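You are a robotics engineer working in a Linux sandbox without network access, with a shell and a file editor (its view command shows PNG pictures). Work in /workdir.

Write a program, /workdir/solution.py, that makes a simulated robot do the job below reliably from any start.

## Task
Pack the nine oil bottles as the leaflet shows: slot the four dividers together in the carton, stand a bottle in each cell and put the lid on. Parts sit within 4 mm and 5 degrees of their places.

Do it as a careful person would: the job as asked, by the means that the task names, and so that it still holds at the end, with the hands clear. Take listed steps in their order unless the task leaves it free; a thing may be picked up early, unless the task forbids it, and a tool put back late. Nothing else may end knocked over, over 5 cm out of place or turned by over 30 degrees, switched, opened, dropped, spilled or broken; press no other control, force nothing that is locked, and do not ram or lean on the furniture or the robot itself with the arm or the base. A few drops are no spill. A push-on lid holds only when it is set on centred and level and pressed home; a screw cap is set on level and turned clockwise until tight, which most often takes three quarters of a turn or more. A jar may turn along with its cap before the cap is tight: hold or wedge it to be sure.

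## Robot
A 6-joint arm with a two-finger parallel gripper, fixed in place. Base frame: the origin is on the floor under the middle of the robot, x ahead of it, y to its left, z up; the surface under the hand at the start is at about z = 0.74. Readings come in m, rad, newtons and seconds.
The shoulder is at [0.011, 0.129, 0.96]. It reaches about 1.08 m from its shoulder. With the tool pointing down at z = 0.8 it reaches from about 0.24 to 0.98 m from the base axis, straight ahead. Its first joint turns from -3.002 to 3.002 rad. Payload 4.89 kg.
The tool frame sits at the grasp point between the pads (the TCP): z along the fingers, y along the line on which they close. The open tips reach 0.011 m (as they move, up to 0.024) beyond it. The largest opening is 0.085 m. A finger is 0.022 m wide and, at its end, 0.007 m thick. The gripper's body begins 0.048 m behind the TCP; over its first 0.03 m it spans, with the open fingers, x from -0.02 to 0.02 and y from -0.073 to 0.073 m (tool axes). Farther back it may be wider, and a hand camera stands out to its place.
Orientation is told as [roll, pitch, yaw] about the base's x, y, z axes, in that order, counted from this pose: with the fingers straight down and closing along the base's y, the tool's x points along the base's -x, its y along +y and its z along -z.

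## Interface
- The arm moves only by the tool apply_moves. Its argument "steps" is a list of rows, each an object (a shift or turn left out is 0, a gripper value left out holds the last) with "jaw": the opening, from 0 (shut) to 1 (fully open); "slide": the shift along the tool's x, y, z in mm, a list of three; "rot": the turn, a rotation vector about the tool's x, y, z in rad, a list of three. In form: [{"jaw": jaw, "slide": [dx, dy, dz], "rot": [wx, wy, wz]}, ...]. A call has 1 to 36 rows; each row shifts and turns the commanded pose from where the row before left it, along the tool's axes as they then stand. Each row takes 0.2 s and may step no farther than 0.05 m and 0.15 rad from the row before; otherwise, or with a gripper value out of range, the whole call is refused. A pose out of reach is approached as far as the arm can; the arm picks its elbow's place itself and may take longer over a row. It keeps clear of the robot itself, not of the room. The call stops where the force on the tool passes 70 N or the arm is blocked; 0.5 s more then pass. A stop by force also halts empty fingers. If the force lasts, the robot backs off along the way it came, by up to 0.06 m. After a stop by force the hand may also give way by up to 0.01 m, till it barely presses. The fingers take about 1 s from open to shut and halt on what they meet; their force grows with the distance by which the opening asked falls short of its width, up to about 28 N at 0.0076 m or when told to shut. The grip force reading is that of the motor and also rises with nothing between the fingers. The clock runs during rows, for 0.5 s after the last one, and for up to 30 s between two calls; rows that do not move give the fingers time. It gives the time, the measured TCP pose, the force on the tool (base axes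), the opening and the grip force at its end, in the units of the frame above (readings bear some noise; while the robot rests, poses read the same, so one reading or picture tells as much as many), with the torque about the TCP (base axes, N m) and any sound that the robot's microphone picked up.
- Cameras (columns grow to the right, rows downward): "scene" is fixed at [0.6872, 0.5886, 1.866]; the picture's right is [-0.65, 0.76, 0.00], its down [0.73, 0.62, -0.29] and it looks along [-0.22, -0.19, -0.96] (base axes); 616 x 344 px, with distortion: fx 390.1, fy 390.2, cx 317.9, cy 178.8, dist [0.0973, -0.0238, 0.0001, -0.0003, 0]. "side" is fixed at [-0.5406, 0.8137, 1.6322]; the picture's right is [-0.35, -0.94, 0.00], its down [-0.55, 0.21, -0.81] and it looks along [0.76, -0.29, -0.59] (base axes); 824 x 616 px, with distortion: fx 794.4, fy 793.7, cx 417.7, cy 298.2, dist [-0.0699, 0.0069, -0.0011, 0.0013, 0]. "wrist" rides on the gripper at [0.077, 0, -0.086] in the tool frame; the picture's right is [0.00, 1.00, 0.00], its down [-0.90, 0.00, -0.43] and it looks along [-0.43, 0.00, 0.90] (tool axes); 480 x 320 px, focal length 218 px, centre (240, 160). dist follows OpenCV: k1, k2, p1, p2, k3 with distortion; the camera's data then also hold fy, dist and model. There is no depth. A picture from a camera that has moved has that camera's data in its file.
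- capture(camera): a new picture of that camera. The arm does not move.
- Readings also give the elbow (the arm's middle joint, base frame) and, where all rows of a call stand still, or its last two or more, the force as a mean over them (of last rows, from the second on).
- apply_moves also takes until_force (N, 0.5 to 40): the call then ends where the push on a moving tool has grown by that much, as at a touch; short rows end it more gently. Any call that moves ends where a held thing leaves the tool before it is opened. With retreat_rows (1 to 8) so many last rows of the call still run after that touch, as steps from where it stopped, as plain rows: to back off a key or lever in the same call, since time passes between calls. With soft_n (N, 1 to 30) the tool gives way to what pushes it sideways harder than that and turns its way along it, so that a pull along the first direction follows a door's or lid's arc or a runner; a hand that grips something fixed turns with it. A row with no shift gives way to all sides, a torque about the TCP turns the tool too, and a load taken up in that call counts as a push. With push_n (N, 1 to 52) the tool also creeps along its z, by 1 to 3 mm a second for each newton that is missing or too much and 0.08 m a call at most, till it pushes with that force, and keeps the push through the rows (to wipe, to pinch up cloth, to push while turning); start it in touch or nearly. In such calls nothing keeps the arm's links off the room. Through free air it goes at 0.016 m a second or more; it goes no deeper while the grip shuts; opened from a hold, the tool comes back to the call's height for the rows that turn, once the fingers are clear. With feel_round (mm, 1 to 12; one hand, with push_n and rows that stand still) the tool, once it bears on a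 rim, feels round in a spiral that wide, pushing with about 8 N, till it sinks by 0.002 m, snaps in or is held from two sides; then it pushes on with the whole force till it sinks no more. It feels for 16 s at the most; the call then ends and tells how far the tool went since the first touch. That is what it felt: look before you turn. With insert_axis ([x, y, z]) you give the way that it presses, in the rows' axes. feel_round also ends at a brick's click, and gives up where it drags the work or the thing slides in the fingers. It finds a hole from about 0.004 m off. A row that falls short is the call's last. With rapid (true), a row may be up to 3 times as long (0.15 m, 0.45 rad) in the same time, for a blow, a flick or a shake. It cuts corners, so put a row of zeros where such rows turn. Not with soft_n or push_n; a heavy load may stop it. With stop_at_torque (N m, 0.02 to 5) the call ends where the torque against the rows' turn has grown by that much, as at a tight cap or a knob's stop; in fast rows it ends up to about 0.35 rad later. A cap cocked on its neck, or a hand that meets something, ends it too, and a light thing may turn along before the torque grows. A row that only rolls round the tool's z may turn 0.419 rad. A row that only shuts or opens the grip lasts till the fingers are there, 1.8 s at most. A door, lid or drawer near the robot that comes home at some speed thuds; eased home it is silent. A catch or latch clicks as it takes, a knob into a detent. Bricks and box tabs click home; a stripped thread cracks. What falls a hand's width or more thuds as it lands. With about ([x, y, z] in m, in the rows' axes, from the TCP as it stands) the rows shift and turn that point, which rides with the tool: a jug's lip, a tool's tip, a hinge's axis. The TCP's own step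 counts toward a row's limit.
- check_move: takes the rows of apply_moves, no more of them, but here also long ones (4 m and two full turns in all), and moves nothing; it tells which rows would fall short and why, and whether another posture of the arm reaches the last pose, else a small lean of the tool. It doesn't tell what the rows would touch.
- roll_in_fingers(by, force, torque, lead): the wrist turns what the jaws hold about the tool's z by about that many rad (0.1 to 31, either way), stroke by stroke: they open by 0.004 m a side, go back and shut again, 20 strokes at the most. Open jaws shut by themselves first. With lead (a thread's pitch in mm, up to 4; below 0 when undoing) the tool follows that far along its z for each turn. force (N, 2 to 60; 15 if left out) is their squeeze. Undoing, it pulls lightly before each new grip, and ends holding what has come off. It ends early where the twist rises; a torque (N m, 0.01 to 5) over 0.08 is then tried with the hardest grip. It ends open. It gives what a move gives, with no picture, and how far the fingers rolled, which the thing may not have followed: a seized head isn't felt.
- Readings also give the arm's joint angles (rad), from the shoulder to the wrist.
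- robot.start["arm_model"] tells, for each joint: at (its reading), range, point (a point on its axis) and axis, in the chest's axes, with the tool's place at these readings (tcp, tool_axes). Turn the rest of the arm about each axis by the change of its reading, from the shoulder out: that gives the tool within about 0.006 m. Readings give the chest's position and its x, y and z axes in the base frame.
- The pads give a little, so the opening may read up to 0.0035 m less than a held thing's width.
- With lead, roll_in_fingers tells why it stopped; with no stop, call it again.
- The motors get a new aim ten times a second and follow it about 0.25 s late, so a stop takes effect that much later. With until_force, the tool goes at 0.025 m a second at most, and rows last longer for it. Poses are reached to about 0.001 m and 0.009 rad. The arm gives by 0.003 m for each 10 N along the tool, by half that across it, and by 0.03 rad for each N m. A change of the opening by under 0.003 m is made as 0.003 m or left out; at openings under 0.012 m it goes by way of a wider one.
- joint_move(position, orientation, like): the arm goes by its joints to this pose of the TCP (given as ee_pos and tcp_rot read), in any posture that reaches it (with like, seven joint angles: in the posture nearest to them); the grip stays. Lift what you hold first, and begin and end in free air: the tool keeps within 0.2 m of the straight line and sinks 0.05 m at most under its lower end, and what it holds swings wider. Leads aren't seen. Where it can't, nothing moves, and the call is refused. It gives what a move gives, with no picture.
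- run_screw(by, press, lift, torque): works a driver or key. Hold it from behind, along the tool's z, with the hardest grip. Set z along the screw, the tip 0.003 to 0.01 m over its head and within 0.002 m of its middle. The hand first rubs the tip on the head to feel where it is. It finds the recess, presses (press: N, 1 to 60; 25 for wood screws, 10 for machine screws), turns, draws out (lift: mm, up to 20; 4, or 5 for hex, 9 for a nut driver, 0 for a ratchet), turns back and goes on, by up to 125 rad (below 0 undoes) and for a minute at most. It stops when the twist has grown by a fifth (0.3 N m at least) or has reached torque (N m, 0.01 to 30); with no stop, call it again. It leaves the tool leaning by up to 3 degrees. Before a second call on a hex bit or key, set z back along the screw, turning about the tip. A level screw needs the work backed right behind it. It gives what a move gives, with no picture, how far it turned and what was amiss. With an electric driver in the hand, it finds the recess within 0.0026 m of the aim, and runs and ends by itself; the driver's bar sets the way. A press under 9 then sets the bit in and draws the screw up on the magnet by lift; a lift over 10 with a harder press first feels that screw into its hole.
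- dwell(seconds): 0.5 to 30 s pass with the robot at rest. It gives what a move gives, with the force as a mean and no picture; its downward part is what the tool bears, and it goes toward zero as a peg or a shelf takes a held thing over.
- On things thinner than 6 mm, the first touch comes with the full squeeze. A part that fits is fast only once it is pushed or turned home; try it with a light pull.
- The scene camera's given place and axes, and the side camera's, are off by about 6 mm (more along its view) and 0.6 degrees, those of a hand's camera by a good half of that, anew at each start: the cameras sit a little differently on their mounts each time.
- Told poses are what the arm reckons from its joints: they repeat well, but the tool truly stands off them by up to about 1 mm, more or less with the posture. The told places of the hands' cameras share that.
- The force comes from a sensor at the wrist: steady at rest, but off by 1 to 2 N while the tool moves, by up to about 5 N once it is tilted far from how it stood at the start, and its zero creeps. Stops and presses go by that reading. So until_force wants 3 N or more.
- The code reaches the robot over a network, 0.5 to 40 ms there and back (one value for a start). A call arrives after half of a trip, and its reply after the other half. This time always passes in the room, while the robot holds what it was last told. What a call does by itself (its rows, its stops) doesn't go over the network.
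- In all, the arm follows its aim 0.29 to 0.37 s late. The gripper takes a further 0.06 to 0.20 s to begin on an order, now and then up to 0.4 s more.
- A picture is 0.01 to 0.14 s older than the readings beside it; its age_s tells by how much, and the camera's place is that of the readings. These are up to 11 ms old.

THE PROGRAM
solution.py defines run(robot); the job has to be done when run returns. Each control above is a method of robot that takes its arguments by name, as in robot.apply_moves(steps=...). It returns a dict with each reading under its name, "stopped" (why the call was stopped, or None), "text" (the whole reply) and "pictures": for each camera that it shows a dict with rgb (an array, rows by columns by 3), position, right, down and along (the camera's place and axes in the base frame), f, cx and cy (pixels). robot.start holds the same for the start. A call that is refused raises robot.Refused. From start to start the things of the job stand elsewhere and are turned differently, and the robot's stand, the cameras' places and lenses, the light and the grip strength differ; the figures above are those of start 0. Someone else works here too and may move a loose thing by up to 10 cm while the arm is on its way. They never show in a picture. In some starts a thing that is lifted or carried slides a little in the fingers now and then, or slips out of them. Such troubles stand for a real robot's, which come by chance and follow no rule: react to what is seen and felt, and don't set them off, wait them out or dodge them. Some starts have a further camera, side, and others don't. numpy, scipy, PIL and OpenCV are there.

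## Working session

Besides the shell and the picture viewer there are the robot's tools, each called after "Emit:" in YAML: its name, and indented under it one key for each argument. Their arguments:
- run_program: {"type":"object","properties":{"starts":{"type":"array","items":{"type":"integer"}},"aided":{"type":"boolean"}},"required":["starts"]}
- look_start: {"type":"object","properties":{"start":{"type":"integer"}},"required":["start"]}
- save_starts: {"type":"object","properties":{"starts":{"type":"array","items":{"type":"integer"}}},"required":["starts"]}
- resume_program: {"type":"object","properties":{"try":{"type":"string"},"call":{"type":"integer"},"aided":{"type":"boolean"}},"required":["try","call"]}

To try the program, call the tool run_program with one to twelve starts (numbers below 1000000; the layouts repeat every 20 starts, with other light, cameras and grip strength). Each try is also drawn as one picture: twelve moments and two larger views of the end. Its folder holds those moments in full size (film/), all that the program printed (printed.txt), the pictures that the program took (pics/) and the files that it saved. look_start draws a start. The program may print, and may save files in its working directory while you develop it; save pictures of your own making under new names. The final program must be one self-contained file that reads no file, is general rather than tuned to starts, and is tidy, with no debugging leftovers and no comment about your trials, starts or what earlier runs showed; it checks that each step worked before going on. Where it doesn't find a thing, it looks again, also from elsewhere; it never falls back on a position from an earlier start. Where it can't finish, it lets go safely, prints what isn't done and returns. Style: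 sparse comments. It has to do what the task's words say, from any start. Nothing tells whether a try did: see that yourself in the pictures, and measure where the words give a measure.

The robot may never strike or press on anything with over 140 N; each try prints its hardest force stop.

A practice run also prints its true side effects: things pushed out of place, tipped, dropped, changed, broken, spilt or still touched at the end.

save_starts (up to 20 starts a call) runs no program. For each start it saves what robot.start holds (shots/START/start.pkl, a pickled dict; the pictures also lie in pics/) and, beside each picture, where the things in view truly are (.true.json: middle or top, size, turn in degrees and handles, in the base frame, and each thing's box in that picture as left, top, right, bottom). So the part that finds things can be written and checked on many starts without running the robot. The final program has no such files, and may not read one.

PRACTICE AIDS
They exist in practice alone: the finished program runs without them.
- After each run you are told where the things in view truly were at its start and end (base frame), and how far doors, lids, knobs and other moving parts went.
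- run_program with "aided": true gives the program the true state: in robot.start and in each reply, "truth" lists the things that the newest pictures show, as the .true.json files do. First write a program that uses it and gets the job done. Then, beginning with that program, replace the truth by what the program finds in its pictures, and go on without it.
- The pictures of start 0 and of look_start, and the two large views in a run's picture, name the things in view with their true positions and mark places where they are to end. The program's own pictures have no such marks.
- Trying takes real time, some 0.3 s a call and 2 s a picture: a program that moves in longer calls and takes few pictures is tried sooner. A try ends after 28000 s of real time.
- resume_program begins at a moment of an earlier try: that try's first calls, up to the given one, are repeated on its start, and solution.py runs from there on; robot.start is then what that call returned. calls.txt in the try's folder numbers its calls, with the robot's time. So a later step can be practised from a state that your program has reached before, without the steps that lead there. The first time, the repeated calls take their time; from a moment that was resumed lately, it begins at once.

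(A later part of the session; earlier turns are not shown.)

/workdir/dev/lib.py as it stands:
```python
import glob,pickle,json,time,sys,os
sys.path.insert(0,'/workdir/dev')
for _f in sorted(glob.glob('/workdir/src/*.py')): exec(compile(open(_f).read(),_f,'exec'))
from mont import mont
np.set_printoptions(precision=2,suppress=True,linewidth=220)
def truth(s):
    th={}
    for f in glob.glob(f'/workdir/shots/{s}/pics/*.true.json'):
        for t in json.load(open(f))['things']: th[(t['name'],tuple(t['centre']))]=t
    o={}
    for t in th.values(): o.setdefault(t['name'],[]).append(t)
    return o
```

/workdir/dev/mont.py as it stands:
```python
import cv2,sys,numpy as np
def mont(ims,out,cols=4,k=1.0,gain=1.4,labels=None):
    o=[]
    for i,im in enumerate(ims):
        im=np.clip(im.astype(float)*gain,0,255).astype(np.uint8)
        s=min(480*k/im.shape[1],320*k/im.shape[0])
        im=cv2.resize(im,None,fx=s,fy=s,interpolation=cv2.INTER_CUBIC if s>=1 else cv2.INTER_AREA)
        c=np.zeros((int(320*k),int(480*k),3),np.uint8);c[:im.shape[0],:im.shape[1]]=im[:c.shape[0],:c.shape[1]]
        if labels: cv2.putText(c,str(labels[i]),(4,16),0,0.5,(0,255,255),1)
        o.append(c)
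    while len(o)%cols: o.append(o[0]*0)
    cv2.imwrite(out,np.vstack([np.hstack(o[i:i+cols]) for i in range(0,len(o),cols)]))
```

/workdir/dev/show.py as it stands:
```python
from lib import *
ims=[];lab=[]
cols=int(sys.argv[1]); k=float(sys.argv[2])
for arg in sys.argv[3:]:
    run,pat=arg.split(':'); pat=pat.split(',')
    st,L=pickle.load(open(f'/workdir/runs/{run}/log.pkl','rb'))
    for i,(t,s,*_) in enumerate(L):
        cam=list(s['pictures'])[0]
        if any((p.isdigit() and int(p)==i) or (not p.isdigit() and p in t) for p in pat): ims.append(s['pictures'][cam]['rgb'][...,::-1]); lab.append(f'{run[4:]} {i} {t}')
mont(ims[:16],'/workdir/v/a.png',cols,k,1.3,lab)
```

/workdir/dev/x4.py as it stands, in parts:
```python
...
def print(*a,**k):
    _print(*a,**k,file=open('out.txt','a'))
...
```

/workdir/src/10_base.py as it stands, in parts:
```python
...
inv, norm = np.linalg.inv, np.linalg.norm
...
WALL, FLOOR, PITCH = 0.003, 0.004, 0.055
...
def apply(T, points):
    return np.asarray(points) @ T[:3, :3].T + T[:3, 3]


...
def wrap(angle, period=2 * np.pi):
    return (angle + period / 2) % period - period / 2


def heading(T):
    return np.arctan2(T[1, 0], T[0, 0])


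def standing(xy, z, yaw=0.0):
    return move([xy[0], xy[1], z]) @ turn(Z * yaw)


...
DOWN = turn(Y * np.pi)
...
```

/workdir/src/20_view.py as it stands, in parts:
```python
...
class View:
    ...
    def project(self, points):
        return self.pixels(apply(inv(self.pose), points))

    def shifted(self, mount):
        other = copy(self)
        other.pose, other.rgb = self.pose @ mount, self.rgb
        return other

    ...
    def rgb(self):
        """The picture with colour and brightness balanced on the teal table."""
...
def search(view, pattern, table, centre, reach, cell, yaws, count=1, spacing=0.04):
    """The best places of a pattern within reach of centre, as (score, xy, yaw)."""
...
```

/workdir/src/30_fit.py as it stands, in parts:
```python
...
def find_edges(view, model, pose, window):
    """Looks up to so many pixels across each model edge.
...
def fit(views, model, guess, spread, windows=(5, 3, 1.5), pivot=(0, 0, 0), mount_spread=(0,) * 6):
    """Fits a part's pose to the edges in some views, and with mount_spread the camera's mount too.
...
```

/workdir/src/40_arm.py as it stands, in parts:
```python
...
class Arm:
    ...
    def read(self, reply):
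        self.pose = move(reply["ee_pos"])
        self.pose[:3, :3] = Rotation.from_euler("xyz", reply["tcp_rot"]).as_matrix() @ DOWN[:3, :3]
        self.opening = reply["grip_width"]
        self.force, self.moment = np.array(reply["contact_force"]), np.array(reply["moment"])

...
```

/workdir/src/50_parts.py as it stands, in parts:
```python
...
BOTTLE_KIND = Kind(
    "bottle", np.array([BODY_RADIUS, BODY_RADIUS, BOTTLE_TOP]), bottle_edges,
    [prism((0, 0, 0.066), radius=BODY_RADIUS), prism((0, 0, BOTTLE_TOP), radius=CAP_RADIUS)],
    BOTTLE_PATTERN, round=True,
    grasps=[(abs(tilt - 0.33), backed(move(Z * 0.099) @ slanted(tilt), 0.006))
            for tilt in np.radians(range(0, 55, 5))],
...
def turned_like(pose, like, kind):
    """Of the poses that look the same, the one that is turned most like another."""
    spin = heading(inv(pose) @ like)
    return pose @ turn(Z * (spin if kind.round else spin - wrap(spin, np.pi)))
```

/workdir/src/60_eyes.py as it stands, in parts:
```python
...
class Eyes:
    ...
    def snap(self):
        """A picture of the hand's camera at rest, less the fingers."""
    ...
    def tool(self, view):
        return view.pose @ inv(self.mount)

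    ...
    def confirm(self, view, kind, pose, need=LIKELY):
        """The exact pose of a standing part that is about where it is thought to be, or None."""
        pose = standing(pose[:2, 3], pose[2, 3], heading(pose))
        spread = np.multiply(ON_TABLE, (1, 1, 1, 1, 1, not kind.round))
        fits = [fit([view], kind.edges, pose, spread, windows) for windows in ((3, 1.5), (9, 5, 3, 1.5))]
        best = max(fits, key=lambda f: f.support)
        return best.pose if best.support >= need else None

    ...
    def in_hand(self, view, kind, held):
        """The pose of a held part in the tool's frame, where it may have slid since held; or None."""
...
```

Emit:
run_program:
  starts: [20,26,21,39]
  aided: true

```text
start 20: the program ran to its end; ended at 463 s after 258 calls; force stops 0; side effects: none; picture: runs/013_start20/film.png
truly, at the start (base frame, m): bottle carton middle [0.568, 0.452, 0.776], turned -47.0 degrees; long divider middle [0.637, 0.113, 0.778], turned -47.0 degrees; cross divider middle [0.687, 0.159, 0.778], turned -47.0 degrees; long divider middle [0.662, 0.136, 0.778], turned -47.0 degrees; cross divider middle [0.712, 0.182, 0.778], turned -47.0 degrees; oil bottle middle [0.356, 0.802, 0.794], turned -64.0 degrees; oil bottle middle [0.44, 0.517, 0.794], turned 123.0 degrees; oil bottle middle [0.449, 0.615, 0.794], turned -64.0 degrees; oil bottle middle [0.513, 0.277, 0.794], turned -100.0 degrees; oil bottle middle [0.177, 0.616, 0.794], turned -22.0 degrees; oil bottle middle [0.326, 0.483, 0.794], turned -82.0 degrees; oil bottle middle [0.468, 0.37, 0.794], turned -135.0 degrees; oil bottle middle [0.296, 0.614, 0.794], turned -86.0 degrees; oil bottle middle [0.576, 0.666, 0.794], turned -141.0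 degrees; carton lid middle [0.822, 0.319, 0.789], turned -65.0 degrees; divider stand middle [0.675, 0.148, 0.752], turned -47.0 degrees
truly, at the end (base frame, m): bottle carton middle [0.567, 0.455, 0.776], turned -47.0 degrees; long divider middle [0.547, 0.435, 0.776], turned -47.0 degrees; cross divider middle [0.687, 0.158, 0.778], turned -48.0 degrees; long divider middle [0.587, 0.473, 0.776], turned 133.0 degrees; cross divider middle [0.713, 0.182, 0.778], turned -48.0 degrees; oil bottle middle [0.356, 0.802, 0.794], turned -64.0 degrees; oil bottle middle [0.44, 0.517, 0.794], turned 123.0 degrees; oil bottle middle [0.449, 0.615, 0.794], turned -64.0 degrees; oil bottle middle [0.513, 0.277, 0.794], turned -100.0 degrees; oil bottle middle [0.177, 0.616, 0.794], turned -22.0 degrees; oil bottle middle [0.326, 0.483, 0.794], turned -82.0 degrees; oil bottle middle [0.468, 0.37, 0.794], turned -135.0 degrees; oil bottle middle [0.296, 0.614, 0.794], turned -86.0 degrees; oil bottle middle [0.576, 0.666, 0.794], turned -141.0 degrees; carton lid middle [0.822, 0.319, 0.789], turned -65.0 degrees; divider stand middle [0.675, 0.147, 0.752], turned -48.0 degrees
Stopped: the carton is out of reach. Not packed: 2 x cross divider, 9 x bottle, 1 x lid

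start 26: the program ran to its end; ended at 897 s after 469 calls; force stops 0; side effects: none; picture: runs/013_start26/film.png
truly, at the start (base frame, m): bottle carton middle [0.725, 0.295, 0.776], turned -145.0 degrees; long divider middle [0.745, 0.008, 0.778], turned -48.0 degrees; cross divider middle [0.796, 0.054, 0.778], turned -48.0 degrees; long divider middle [0.771, 0.031, 0.778], turned -48.0 degrees; cross divider middle [0.821, 0.076, 0.778], turned -48.0 degrees; oil bottle middle [0.445, 0.631, 0.794], turned 50.0 degrees; oil bottle middle [0.484, 0.303, 0.794], turned -148.0 degrees; oil bottle middle [0.437, 0.401, 0.794], turned 105.0 degrees; oil bottle middle [0.344, 0.438, 0.794], turned -159.0 degrees; oil bottle middle [0.479, 0.477, 0.794], turned -144.0 degrees; oil bottle middle [0.401, 0.517, 0.794], turned -117.0 degrees; oil bottle middle [0.591, 0.518, 0.794], turned 44.0 degrees; oil bottle middle [0.622, 0.577, 0.794], turned 135.0 degrees; oil bottle middle [0.523, 0.559, 0.794], turned 99.0 degrees; carton lid middle [1.048, 0.264, 0.789], turned -51.0 degrees
truly, at the end (base frame, m): bottle carton middle [0.727, 0.298, 0.776], turned -145.0 degrees; long divider middle [0.711, 0.32, 0.776], turned 35.0 degrees; cross divider middle [0.75, 0.313, 0.776], turned 125.0 degrees; long divider middle [0.743, 0.275, 0.776], turned 35.0 degrees; cross divider middle [0.705, 0.281, 0.776], turned 126.0 degrees; oil bottle middle [0.74, 0.378, 0.798], turned 63.0 degrees; oil bottle middle [0.65, 0.311, 0.798], turned 161.0 degrees; oil bottle middle [0.715, 0.222, 0.798], turned 77.0 degrees; oil bottle middle [0.682, 0.266, 0.798], turned 125.0 degrees; oil bottle middle [0.727, 0.297, 0.798], turned 148.0 degrees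; oil bottle middle [0.696, 0.341, 0.798], turned 172.0 degrees; oil bottle middle [0.775, 0.329, 0.798], turned -19.0 degrees; oil bottle middle [0.804, 0.284, 0.798], turned 110.0 degrees; oil bottle middle [0.76, 0.253, 0.798], turned 69.0 degrees; carton lid middle [0.728, 0.298, 0.835], turned 35.0 degrees; divider stand middle [0.783, 0.042, 0.752], turned -47.0 degrees
Done: the dividers and the nine bottles are in the carton, and the lid is on.

start 21: the program ran to its end; ended at 890 s after 462 calls; force stops 0; side effects: none; picture: runs/013_start21/film.png
truly, at the start (base frame, m): bottle carton middle [0.723, 0.395, 0.776], turned -133.0 degrees; long divider middle [0.672, 0.088, 0.778], turned -48.0 degrees; cross divider middle [0.722, 0.133, 0.778], turned -48.0 degrees; long divider middle [0.697, 0.11, 0.778], turned -48.0 degrees; cross divider middle [0.747, 0.156, 0.778], turned -48.0 degrees; oil bottle middle [0.441, 0.419, 0.794], turned -148.0 degrees; oil bottle middle [0.418, 0.554, 0.794], turned 79.0 degrees; oil bottle middle [0.608, 0.6, 0.794], turned 133.0 degrees; oil bottle middle [0.255, 0.677, 0.794], turned -169.0 degrees; oil bottle middle [0.556, 0.309, 0.794], turned 134.0 degrees; oil bottle middle [0.511, 0.641, 0.794], turned -30.0 degrees; oil bottle middle [0.531, 0.536, 0.794], turned -41.0 degrees; oil bottle middle [0.23, 0.541, 0.794], turned 39.0 degrees; oil bottle middle [0.374, 0.722, 0.794], turned -131.0 degrees; carton lid middle [0.935, 0.253, 0.789], turned -66.0 degrees
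truly, at the end (base frame, m): bottle carton middle [0.724, 0.399, 0.776], turned -133.0 degrees; long divider middle [0.704, 0.418, 0.776], turned 47.0 degrees; cross divider middle [0.743, 0.42, 0.776], turned 137.0 degrees; long divider middle [0.745, 0.381, 0.776], turned 47.0 degrees; cross divider middle [0.706, 0.379, 0.776], turned 137.0 degrees; oil bottle middle [0.65, 0.397, 0.798], turned 156.0 degrees; oil bottle middle [0.685, 0.437, 0.798], turned 13.0 degrees; oil bottle middle [0.801, 0.402, 0.798], turned 114.0 degrees; oil bottle middle [0.723, 0.4, 0.798], turned 119.0 degrees; oil bottle middle [0.727, 0.321, 0.798], turned 128.0 degrees; oil bottle middle [0.724, 0.477, 0.798], turned -92.0 degrees; oil bottle middle [0.764, 0.362, 0.798], turned -63.0 degrees; oil bottle middle [0.686, 0.36, 0.798], turned -33.0 degrees; oil bottle middle [0.763, 0.439, 0.798], turned 151.0 degrees; carton lid middle [0.724, 0.399, 0.835], turned 47.0 degrees; divider stand middle [0.709, 0.121, 0.752], turned -47.0 degrees
Done: the dividers and the nine bottles are in the carton, and the lid is on.

start 39: the program ran to its end; ended at 507 s after 268 calls; force stops 0; side effects: none; picture: runs/013_start39/film.png
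truly, at the start (base frame, m): bottle carton middle [0.808, 0.503, 0.776], turned -70.0 degrees; long divider middle [0.837, 0.136, 0.778], turned -42.0 degrees; cross divider middle [0.882, 0.187, 0.778], turned -42.0 degrees; long divider middle [0.859, 0.161, 0.778], turned -42.0 degrees; cross divider middle [0.904, 0.212, 0.778], turned -42.0 degrees; oil bottle middle [0.567, 0.538, 0.794], turned -87.0 degrees; oil bottle middle [0.478, 0.572, 0.794], turned -87.0 degrees; oil bottle middle [0.614, 0.796, 0.794], turned -20.0 degrees; oil bottle middle [0.592, 0.708, 0.794], turned -15.0 degrees; oil bottle middle [0.611, 0.438, 0.794], turned -107.0 degrees; oil bottle middle [0.753, 0.693, 0.794], turned 109.0 degrees; oil bottle middle [0.639, 0.335, 0.794], turned 111.0 degrees; oil bottle middle [0.382, 0.666, 0.794], turned -100.0 degrees; oil bottle middle [0.641, 0.624, 0.794], turned 12.0 degrees; carton lid middle [1.016, 0.324, 0.789], turned -40.0 degrees
truly, at the end (base frame, m): bottle carton middle [0.802, 0.501, 0.776], turned -70.0 degrees; long divider middle [0.776, 0.492, 0.776], turned 110.0 degrees; cross divider middle [0.883, 0.187, 0.778], turned -42.0 degrees; long divider middle [0.828, 0.51, 0.776], turned -70.0 degrees; cross divider middle [0.914, 0.204, 0.778], turned -42.0 degrees; oil bottle middle [0.567, 0.538, 0.794], turned -87.0 degrees; oil bottle middle [0.478, 0.572, 0.794], turned -87.0 degrees; oil bottle middle [0.614, 0.796, 0.794], turned -20.0 degrees; oil bottle middle [0.592, 0.708, 0.794], turned -15.0 degrees; oil bottle middle [0.611, 0.438, 0.794], turned -107.0 degrees; oil bottle middle [0.753, 0.693, 0.794], turned 109.0 degrees; oil bottle middle [0.639, 0.335, 0.794], turned 111.0 degrees; oil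 bottle middle [0.382, 0.666, 0.794], turned -100.0 degrees; oil bottle middle [0.641, 0.624, 0.794], turned 12.0 degrees; carton lid middle [1.016, 0.324, 0.789], turned -40.0 degrees; divider stand middle [0.871, 0.175, 0.752], turned -42.0 degrees
Stopped: the carton is out of reach. Not packed: 2 x cross divider, 9 x bottle, 1 x lid
```

```bash
cd /workdir; cat > dev/rep.sh <<'E'
#!/bin/bash
# rep.sh RUN [all]: prints dividers, lid and anything unusual
for d in /workdir/runs/$1_*; do echo "== $(basename $d)"; 
if [ "$2" = all ]; then cut -c1-600 $d/out.txt | head -40; else python3 - $d <<'P'
import sys,re
for l in open(sys.argv[1]+'/out.txt').read().split('\n')[:60]:
    n=len(re.findall(r'dz',l)); 
    if not l.strip(): continue
    if l.startswith('bo') and n==1 and l.count(' c0')==1 and '!' not in l and not re.search(r'd\[[^\]]*([5-9]|\d\d)\]',l): continue
    print(l[:700])
P
fi; done
E
chmod +x dev/rep.sh; dev/rep.sh 013
```

```text
== 013_start20
cal0.93 [-1.6 -0.2 -5.8] [1.  3.8 4.2] 0.7400 stand0.91 stand1.11 survey {'bo': 8, 'li': 1, 'lo': 2, 'cr': 2} 
lo0@11/36 c0.1/5 lo1.00[ 0 -1  1] lo0.89[ 0 -1  1] H0.78[-1 -1  0] H1.00[ 0 -1  1] ca0.75[ 1 -1  0] <S z68 F [ 0.4 -0.3 -1.1] M [-3 -4  0] > dz-0.5 H1.00[0 0 0] ca0.80[ 1 -1  0] < z82 F [-0.4 -0.8 -0.2] M [-11   6   0] > < z55 F [-0.4 -0.8 -0.3] M [-12   6   0] > < z26 F [ 0.7 -0.7 -1.1] M [-8 -9  0] > <S z-1 F [-0.2 -0.5 -2. ] M [-9  3 -1] > dz-0.3 press0.1 
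lo1@16/75 c0.1/5 lo0.96[-1  1  0] lo0.74[-1  1  0] H1.00[-1  1  0] H1.00[0 0 0] ca0.97[ 1 -2  0] <S z68 F [ 0.1 -0.2 -3.1] M [-5  1 -1] > dz-0.3 H0.89[ 0 -1  0] ca0.69[ 1 -1  0] < z82 F [ 0. -1. -1.] M [-13  -1   0] > < z60 F [-0.2 -1.4 -0.8] M [-21   4  -1] > < z40 F [-0.1 -0.7 -0.9] M [-10   1  -1] > < z25 F [ 0.3 -0.7 -0.9] M [-10  -4   0] > < z8 F [-0.6 -1.1 -0.5] M [-15   6  -1] > <S z0 F [ 0.2  0.3 -1.1] M [-3 -4  0] > dz0.7 press-0.1 
cr2@21/115 c0.1/5 cr1.00[-1  1  1] cr0.94[-1  1  1] H1.00[-1  1  1] 
  FAILED the carton is out of reach pic 24 call 128
< z83 F [-0.3  1.1 -0.2] M [15  3  0] > < z32 F [-0.6  0.7 -0.4] M [9 7 0] > <S z3 F [ 0.1  1.1 -0.8] M [19  2  0] > dz0.2 
stock 2 
cr2@25/139 stand1.09 stand1.15 survey {'bo': 9, 'li': 1, 'cr': 2} c0.1/5 cr1.00[-1  1  1] cr1.00[-1  0  1] H1.00[-1  1  1] 
  FAILED the carton is out of reach pic 30 call 157
< z32 F [-0.3  0.9 -0.4] M [12  2  0] > <S z2 F [-0.2  1.  -1. ] M [17  3  0] > dz-0.0 
stock 2 
cr2@31/168 stand1.14 stand1.15 survey {'bo': 9, 'li': 1, 'cr': 2} c0.1/5 cr1.00[ 1 -1  1] cr1.00[ 0 -1  1] H1.00[-1 -1  0] 
  FAILED the carton is out of reach pic 36 call 187
< z83 F [-0.2 -1.1 -1.3] M [-16   3   0] > <S z2 F [-0.2 -0.5 -1.8] M [-7 -1  0] > dz-0.3 
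stock 2 
cr2@37/199 stand1.12 stand1.11 survey {'bo': 9, 'li': 1, 'cr': 2} c0.1/5 cr1.00[ 0 -1  1] cr0.94[ 0 -1  1] H1.00[-1 -1  0] 
  FAILED the carton is out of reach pic 42 call 218
< z33 F [-0.1 -1.3 -1.2] M [-17   2  -1] > <S z2 F [ 0.4 -1.  -1.6] M [-13  -4  -1] > dz-0.3 
stock 2 
cr2@43/230 stand1.14 stand1.07 survey {'bo': 9, 'li': 1, 'cr': 2} c0.1/5 cr1.00[0 0 1]t1 cr0.80[0 0 1]t1 H1.00[0 0 0] 
  FAILED the carton is out of reach pic 48 call 249
< z83 F [-0.4 -0.7 -0.7] M [-8  6  0] > < z33 F [-0.2 -1.6 -0.8] M [-23   3   0] > <S z2 F [ 0.  -1.1 -0.9] M [-19   0   0] > dz-0.3 
end 462.5 cpu 10
== 013_start21
cal0.90 [ 0.1  1.2 -6.9] [4.9 4.7 2.8] 0.7391 stand0.99 stand1.07 survey {'bo': 9, 'lo': 2, 'cr': 2, 'li': 1} 
lo0@11/36 c0.1/5 lo1.00[-1 -1 -1] lo0.83[ 0 -1 -1] H1.00[ 0 -1 -1] H1.00[-1 -1 -1] ca0.78[ 0  0 -1] <S z66 F [-0.3  0.1 -0.9] M [2 4 2] > dz-0.6 H1.00[-1  0  0] ca0.81[ 0  0 -1] <S z-2 F [ 0.6  0.4 -2.6] M [ 1 22  2] > dz-0.2 press-0.7 
lo1@16/74 c0.1/5 lo1.00[-1  0  0] lo0.81[-1  0  0] H1.00[-1 -1 -1] H1.00[-1  0 -2] ca0.73[ 0  0 -1] <S z67 F [ 0.3  0.1 -1.8] M [ 1 -2  3] > dz-0.1 H1.00[-1  0  0] ca0.82[ 0  1 -1] <S z-1 F [-0.   0.2 -0.6] M [ 2 -8  2] > dz-0.0 press-0.7 
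cr2@21/112 c0.1/5 cr1.00[-1  0  0] cr0.97[-1  0  0] H1.00[ 0 -1 -1] H1.00[ 0 -1 -1] ca0.80[ 0  1 -1] <S z67 F [ 0.1  0.8 -2. ] M [ 5 -6  0] > dz0.2 H1.00[ 0  0 -2] ca0.55[-1  1 -1] <S z-1 F [ 0.6  0.2 -1.2] M [  4 -11   0] > dz-0.1 press-0.8 
cr3@26/151 c0.0/10 cr1.00[0 0 0] cr0.91[0 0 0] H1.00[ 0  0 -1] H1.00[ 0  0 -1] ca0.86[ 1  1 -1] <S z67 F [ 1.   0.4 -3.2] M [ 1 -7 -1] > dz-0.2 H1.00[ 0 -1 -1] ca0.86[ 0  1 -1] < z65 F [ 1.   0.1 -0.1] M [ 2 -9  1] > < z58 F [-0.3  0.8 -0.3] M [ 9  5 -2] > <S z-1 F [ 0.6  0.1 -0.8] M [ 0 -5 -3] > dz0.1 press-1.0 
  FAILED the bottle does not sit right pic 76 call 428
stock 13 
stock 13 
li13@78/435 c0.7/40 li0.83[ 0  1 -1] li0.55[ 1  1 -2] H0.61[ 0  0 -2] H0.32[ 2  0 -2] dz-1.1 lid0.81 True 
end 890.2 cpu 14
== 013_start26
cal0.76 [ 2.1 -3.8 -2.8] [ 1.5  2.8 -1.7] 0.7398 stand1.03 stand1.07 survey {'bo': 9, 'lo': 2, 'cr': 2, 'li': 1} 
lo0@10/33 c0.1/5 lo1.00[0 1 0] lo0.59[0 1 1] H1.00[-1  0  0] H0.94[0 0 0] ca0.75[1 0 0] <S z66 F [ 0.9  0.5 -3.2] M [  0 -20  -3] > dz-1.4 H0.94[0 0 0] ca0.85[0 1 0] < z80 F [ 0.7 -0.  -1.8] M [ -1 -13  -2] > < z66 F [ 0.9 -0.3 -0.3] M [ -3 -13   0] > < z59 F [ 0.7 -0.7 -0.8] M [-9 -9  0] > < z6 F [ 0.9 -0.1 -1.2] M [ -3 -15   0] > <S z-2 F [ 0.7 -0.2 -0.7] M [-2 -8  0] > dz-0.2 press-0.5 
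lo1@15/71 c0.1/5 lo1.00[0 0 0] lo0.55[0 0 1] H1.00[ 0  0 -1] H1.00[ 0  0 -1] ca0.85[0 0 0] <S z67 F [ 0.7  0.5 -2.5] M [ 4 -2  0] > dz-0.8 H0.89[0 1 0] ca0.91[0 0 0] < z66 F [ 0.6  0.2 -0.5] M [  3 -11   0] > < z59 F [ 0.7 -0.5 -0.5] M [-7 -8  0] > < z38 F [ 0.4 -0.8 -1.5] M [-10  -8   0] > < z7 F [ 0.4 -0.4 -1.1] M [-6 -8 -1] > <S z-1 F [-0.  -1.1 -2.2] M [-12 -15  -1] > dz0.2 press-0.5 
cr2@20/109 c0.1/5 cr1.00[-1  0  0] cr0.79[0 1 0] H1.00[0 0 0] H0.72[ 1 -1  0] ca0.71[0 1 0] <S z68 F [-0.6  0.3 -2.6] M [0 5 0] > dz-0.2 H0.67[ 1  0 -1] ca0.77[0 1 0] < z81 F [-0.6  0.2 -0.5] M [ 6  8 -1] > < z26 F [-0.9 -0.1 -0.8] M [ 0 12  0] > <S z-0 F [-0.8  0.2 -1.6] M [ 1 11  0] > dz-0.0 press-0.5 
cr3@25/148 c0.0/10 cr1.00[0 0 0] cr0.84[0 1 0] H1.00[0 0 0] H0.78[ 0 -1  0] ca0.96[ 1  1 -1] <S z67 F [ 0.2  0.5 -2.5] M [ 6 -3  0] > dz-1.1 H0.72[ 0 -1  0] ca0.75[0 1 0] < z65 F [-0.7 -0.5 -0.6] M [-4  8 -3] > < z65 F [ 0.3  0.9 -1.1] M [12  2  0] > < z58 F [-0.5  0.5 -1.1] M [8 5 0] > < z55 F [-1.1  1.  -1.6] M [16  8 -4] > <S z-1 F [ 0.   0.3 -1.9] M [4 2 0] > dz0.3 press-0.6 
  FAILED the bottle does not sit right pic 45 call 266
stock 7 
stock 13 
li13@77/430 c3.6/37 li0.70[-1  0  0] c3.6/37 li0.03! survey {'li': 1} c3.3/23 li0.86[1 0 0] li0.77[ 1  0 -1] H0.58[ 1  0 -1] H0.49[0 0 0] dz-0.5 lid0.63 True 
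end 896.6 cpu 14
== 013_start39
cal0.93 [-3.8  1.6 -5.8] [-1.6  2.   1.7] 0.7392 stand1.04 stand1.13 survey {'bo': 9, 'lo': 2, 'cr': 2, 'li': 1} ca0.83[ 0  0 -1] 
lo0@11/46 c0.1/5 lo0.79[ 0 -1  0] lo0.45[ 0 -1  0] H0.72[-1  0 -1] H1.00[-1  0  0] ca0.77[ 0  0 -1] <S z66 F [-0.3  0.2 -0. ] M [2 5 0] > dz-0.7 H1.00[ 0 -1  0]t1 ca0.83[ 1  0 -1] < z65 F [-0.6 -0.3 -0.8] M [-5  8 -2] > <S z-1 F [ 0.   0.3 -0.6] M [ 6  3 -4] > dz0.4 press0.1 
lo1@16/85 c0.6/20 lo0.74[ 0 -1  0] lo0.49[ 0 -1  0] H1.00[0 0 0] H1.00[-1  0  0] ca0.83[ 0 -1 -1] <S z72 F [-0.7 -0.8 -4.3] M [-3 26  0] > dz0.3 H1.00[ 0  0 -1] ca0.87[0 0 0] < z85 F [-2.  -0.6 -0.1] M [-5 27  0] > < z70 F [-2.5 -0.3 -0.8] M [-4 32  0] > < z70 F [-1.7 -0.  -0. ] M [ 0 26  0] > < z64 F [-2.2 -0.5 -0.6] M [-7 31 -1] > < z59 F [-2.  -0.8 -0.5] M [-12  23  -1] > < z43 F [-2.  -0.7  0. ] M [-10  25  -2] > < z29 F [-1.8 -0.5 -1.1] M [-7 23 -2] > < z11 F [-1.4 -0.7  0. ] M [-11  18  -1] > <S z4 F [-1.7  0.1 -1.8] M [ 4 30  0] > dz0.1 press-0.1 
cr2@21/124 c0.1/5 cr1.00[0 0 0] cr0.51[0 0 0] H0.78[ 1  0 -2] 
  FAILED the carton is out of reach pic 24 call 136
< z82 F [-0.9 -0.3  1. ] M [-1 10  0] > < z32 F [-1. -1.  0.] M [-11  12   0] > <S z1 F [-0.6 -0.5 -0.8] M [-7  8 -1] > dz-0.9 
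stock 2 
cr2@25/147 stand1.08 stand1.15 survey {'bo': 9, 'li': 1, 'cr': 2} c0.1/5 cr0.78[0 0 0] cr0.81[0 0 0] H0.78[ 0  0 -1] 
  FAILED the carton is out of reach pic 30 call 166
<S z2 F [ 0.1  0.3 -1.3] M [ 1  1 -2] > dz-0.1 
stock 2 
cr2@31/178 stand1.15 stand1.15 survey {'bo': 9, 'li': 1, 'cr': 2} c0.1/5 cr1.00[0 0 0] cr0.92[-1  0  0] H0.89d[12  0  0][12  0  0] 
  FAILED the carton is out of reach pic 36 call 197
<S z2 F [ 0.1  0.3 -2.6] M [ 5 -3 -4] > dz0.2 
stock 2 
cr2@37/209 stand1.01 stand1.01 survey {'bo': 9, 'li': 1, 'cr': 2} c0.1/5 cr0.72[0 0 0] cr0.83[0 0 0] H0.83[-1  0  0] 
  FAILED the carton is out of reach pic 42 call 228
<S z1 F [ 0.2  0.9 -0.1] M [11 -1 -4] > dz-0.6 
stock 2 
cr2@43/240 stand1.04 stand1.06 survey {'bo': 9, 'li': 1, 'cr': 2} c0.1/5 cr1.00[0 0 0] cr0.79[0 0 0] H0.89[-1 -1  0] 
  FAILED the carton is out of reach pic 48 call 259
< z82 F [0.4 0.9 0.2] M [ 9 -6 -2] > <S z2 F [ 0.3  0.4 -1. ] M [ 0  1 -3] > dz-0.2 
end 507.5 cpu 10
```

```bash
cd /workdir && grep -B1 -A3 "bottle does not" runs/013_start2[16]/out.txt | cut -c1-260; cd dev; python show.py 3 1.3 013_start21:75,76 013_start26:44,45 013_start39:35 013_start21:81
```

```text
runs/013_start21/out.txt-bo12@71/401 c0.2/20 bo1.00[ 1 -1 -1] bo0.93[ 1 -1 -2] H0.83a2[ 2 -1  1] H0.94[ 2  0 -1]t2 ca0.97[-1  1 -1] dz0.6 ca0.92[ 0  1 -1] bo0.56[ 0  1 -1] 
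runs/013_start21/out.txt:  FAILED the bottle does not sit right pic 76 call 428
runs/013_start21/out.txt-
runs/013_start21/out.txt-stock 13 
runs/013_start21/out.txt-stock 13 
--
runs/013_start26/out.txt-bo6@40/240 c0.2/20 bo1.00[ 1 -1 -1] bo0.93[1 0 0] H0.83[ 1 -1  0] H0.81a3[2 0 1]t1 ca0.97[ 0  0 -1] dz1.3 ca1.00[0 0 0] bo0.69[0 1 0] 
runs/013_start26/out.txt:  FAILED the bottle does not sit right pic 45 call 266
runs/013_start26/out.txt-
runs/013_start26/out.txt-stock 7 
runs/013_start26/out.txt-bo7@46/269 c0.0/20 bo1.00[ 1  0 -1] bo0.90[1 0 0] H0.48[ 0 -1 -1] H0.83[ 1 -1 -1]t1 ca1.00[ 0  0 -1] dz-0.8 ca0.89[ 0  1 -1] bo0.75[-1  2  0] 
```

View /workdir/v/a.png

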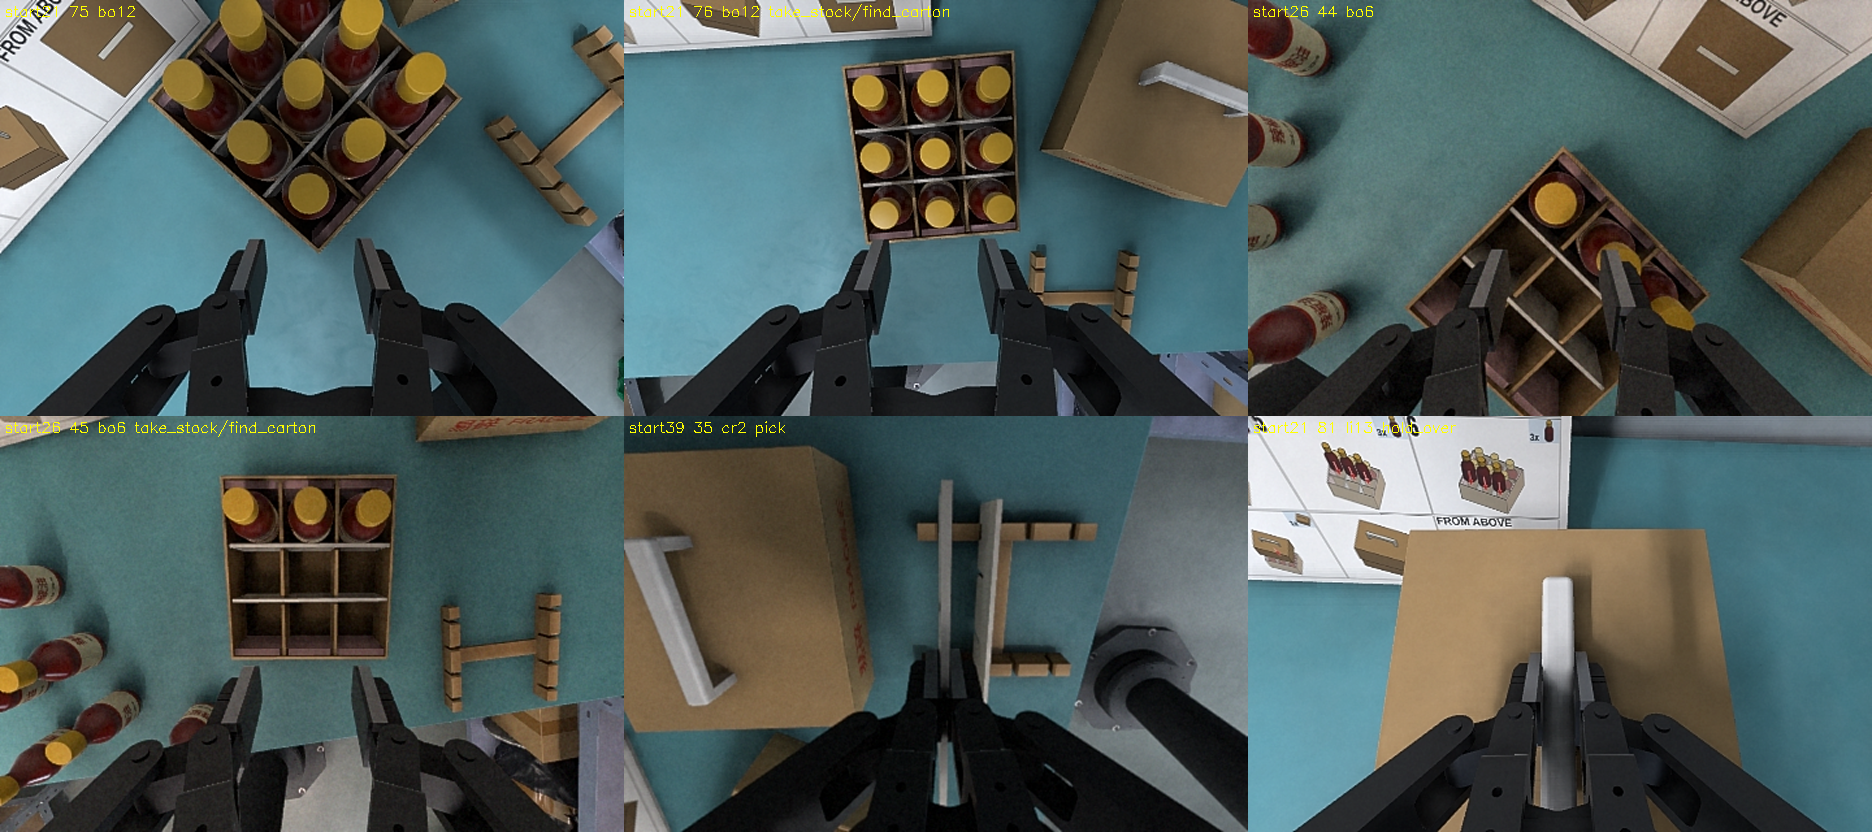

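```bash
cd /workdir/dev && cat > logs.py <<'E'
from lib import *
def tpose(t): return standing(t['centre'],t['foot_top_z'][0],np.radians(t['yaw']))
def load(run):
    st,L=pickle.load(open(f'/workdir/runs/{run}/log.pkl','rb'))
    class R: start=st
    arm=Arm(R); out=[]
    for i,(t,s,r,mount,n) in enumerate(L):
        if 'wrist' not in s['pictures']: continue
        arm.read(r); arm.follow=lambda *a:None; R.capture=staticmethod(lambda camera:s); E=Eyes(R,arm); E.mount=mount
        v=E.snap(); v.tool=E.tool(v); v.tag=t; v.i=i; v.truth=s.get('truth',[]); v.opening=arm.opening; v.eyes=E; out.append(v)
    return out
def named(v,n): return [t for t in v.truth if t['name']==n]
def draw(v,model,pose,k=2,crop=None):
    im=np.clip(v.rgb[...,::-1]*1.2+(1-v.free[...,None])*[0,0,25],0,255).astype(np.uint8); im=cv2.resize(im,None,fx=k,fy=k,interpolation=cv2.INTER_CUBIC)
    p,n,uv,c=find_edges(v,model,pose,1.5); q=v.project(apply(pose,p)); ok=c&(abs(((q-uv)*n).sum(1))<.8)
    for a,o in zip(q,ok): cv2.circle(im,tuple(np.round((a+.5)*k-.5).astype(int)),1,(0,255,0) if o else (0,0,255),-1)
    return im
E
cat > t10.py <<'E'
from logs import *
rows=[];ims=[]
for run in sys.argv[1:]:
    vs=load(run)
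    for j,v in enumerate(vs):
        if not(v.tag.startswith('bo') and v.tag.strip()==v.tag.split()[0] and 'pick' in vs[j-2].tag): continue
        op,li,ov=vs[j-3],vs[j-2],vs[j-1]
        near=lambda v,p:min(named(v,'oil bottle'),key=lambda t:norm(np.subtract(t['centre'],p)))
        H=standing((0,0),0,heading(ov.tool@DOWN))
        t0=near(op,op.tool[:3,3]); P=turned_like(tpose(t0),op.tool@DOWN,BOTTLE_KIND); P=op.eyes.confirm(op,BOTTLE_KIND,P); held=inv(op.tool)@P
        r=[]
        for w in (li,ov):
            h=w.eyes.in_hand(w,BOTTLE_KIND,held); T=w.tool@h; t=near(w,w.tool[:3,3]); Hh=standing((0,0),0,heading(w.tool@DOWN))
            N=w.tool@held; d=lambda T,z:(Hh[:3,:3].T@(apply(T,[0,0,z])-apply(N,[0,0,z])))*1000
            true=(Hh[:3,:3].T@(t['centre']-apply(N,[0,0,.054])))*1000
            r+=[d(T,.099)[0],d(T,.054)[0],true[0],d(T,.054)[2],true[2],t['tilt']]
            if len(ims)<6 and w is ov and j%3==0: ims.append(draw(w,bottle_edges,T,4)[520:1100,600:1320])
        C=tpose(named(v,'bottle carton')[0]); t=near(v,ov.tool[:3,3]-[0,0,.17]); l=apply(inv(C),t['centre']); e=H[:3,:3].T@C[:3,:3]@np.r_[wrap(l[:2],PITCH),0]*1000
        rows.append(r+[e[0],e[1]])
    print(run,np.mean(rows[-9:],0))
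rows=np.array(rows); print('cap_x mid_x true_x mid_z true_z tilt (lift, over) final x y'); print(rows.mean(0)); print(rows.std(0)); print(np.sort(np.hypot(*rows[:,-2:].T))[-8:])
mont(ims,'/workdir/v/a.png',3,1.3,1)
E
python t10.py 012_start23 012_start24 013_start21 013_start26
```

```text
012_start23 nan
012_start24 nan
013_start21 [-0.13  1.06 -0.63  0.74  0.68  0.    0.35  0.25 -0.73 -0.72  0.73  1.89 -0.88 -0.51]
013_start26 [-0.12  0.32 -0.81  0.35  0.06  0.    0.18  0.13 -0.99 -0.36  0.15  1.11 -1.11  0.49]
cap_x mid_x true_x mid_z true_z tilt (lift, over) final x y
[-0.13  0.69 -0.72  0.54  0.37  0.    0.27  0.19 -0.86 -0.54  0.44  1.5  -1.   -0.01]
[0.34 0.71 0.31 0.85 0.52 0.   0.35 0.49 0.34 0.87 0.5  0.6  1.35 0.82]
[1.45 1.51 1.62 2.12 2.73 3.   3.44 3.8 ]
numpy/_core/fromnumeric.py:3860: RuntimeWarning: Mean of empty slice.
  return _methods._mean(a, axis=axis, dtype=dtype,
numpy/_core/_methods.py:144: RuntimeWarning: invalid value encountered in scalar divide
  ret = ret.dtype.type(ret / rcount)
```

View /workdir/v/a.png

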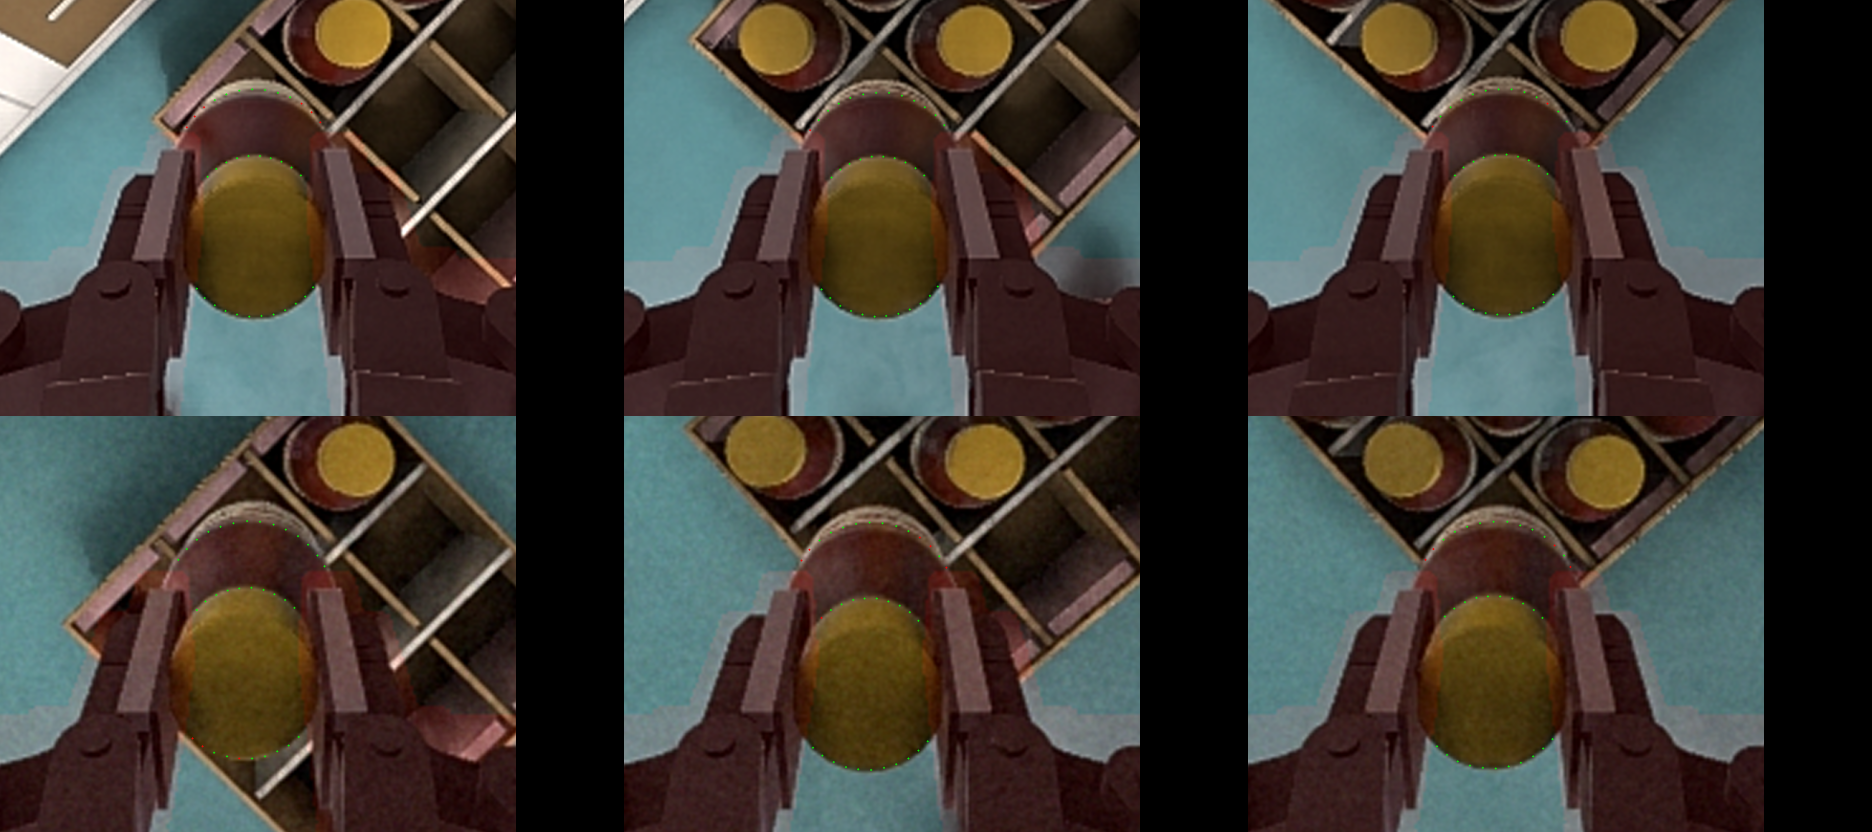

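```bash
cd /workdir/dev && cat > t11.py <<'E'
from logs import *
rows=[]
K=BOTTLE_KIND
for run in sys.argv[1:]:
    vs=load(run)
    for j,v in enumerate(vs):
        if not(v.tag.startswith('bo') and v.tag.endswith('pick')): continue
        op,li,ov=vs[j-1],v,vs[j+1]
        near=lambda v,p:min(named(v,'oil bottle'),key=lambda t:norm(np.subtract(t['centre'],p)))
        t0=near(op,op.tool[:3,3]); P=turned_like(tpose(t0),op.tool@DOWN,K); P=op.eyes.confirm(op,K,P); held=inv(op.tool)@P
        op2=op.shifted(np.eye(4)); op2.free=li.free
        r=[]
        for w in (op,op2,li,ov):
            f=fit([w],K.edges,w.tool@held,K.play,(6,3,1.5),inv(held)[:3,3]); D=inv(w.tool@held)@f.pose
            r+=[D[0,3]*1000]
        rows.append(r)
rows=np.array(rows); print(rows.mean(0),rows.std(0)); 
for ref in (0,1): d=rows[:,2:]-rows[:,ref:ref+1]; print(d.mean(0),d.std(0),abs(d).max(0))
print(rows.T)
E
python t11.py 012_start23 012_start24 013_start21 013_start26
```

```text
[0.5  0.65 1.71 0.35] [1.22 1.49 1.57 1.28]
[ 1.22 -0.15] [1.63 1.39] [3.53 4.14]
[ 1.06 -0.31] [1.78 1.51] [3.66 4.54]
[[ 2.22 -0.38  0.39  2.4   2.1   2.4  -0.14  2.39  1.52  0.83 -0.44 -0.14  0.29  0.06 -0.53  0.22 -0.05 -0.57 -0.1   2.62 -0.08 -0.07 -0.62  1.19 -0.1   3.71  2.5  -1.16  0.02 -0.06 -0.49 -0.46 -0.39 -0.53 -0.35 -0.35]
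 [ 2.92 -0.47  0.33  2.72  2.87  2.85 -0.19  2.92  2.37  2.84 -0.65 -0.18  0.57  0.11 -0.58  0.29 -0.16 -0.57 -0.29  2.93 -0.28 -0.31 -0.67  1.34 -0.39  4.12  2.73 -1.09 -0.01  0.53 -0.45 -0.44 -0.35 -0.62 -0.75 -0.41]
 [ 2.66  0.29  2.59 -0.59  1.3   2.9   0.34  0.19  2.74  2.66  2.6   3.08  2.6   2.63 -0.61  2.56  0.46 -0.65  2.4   2.71  3.17  2.67 -0.92  2.69  2.75  4.    3.04 -1.14  2.9   3.   -0.58 -0.84  3.14 -0.78  2.91  2.76]
 [ 3.06  0.13  2.59 -0.74  2.53 -0.65  0.64  2.4  -0.35  0.54 -0.73  0.87  0.91 -0.28 -0.21 -0.32  0.46 -0.55 -0.76  2.74 -0.12 -0.02 -0.68  0.77 -0.43 -0.42  0.5  -1.03  2.81  2.9  -0.69 -0.64 -0.46 -0.56 -1.04 -0.65]]
```

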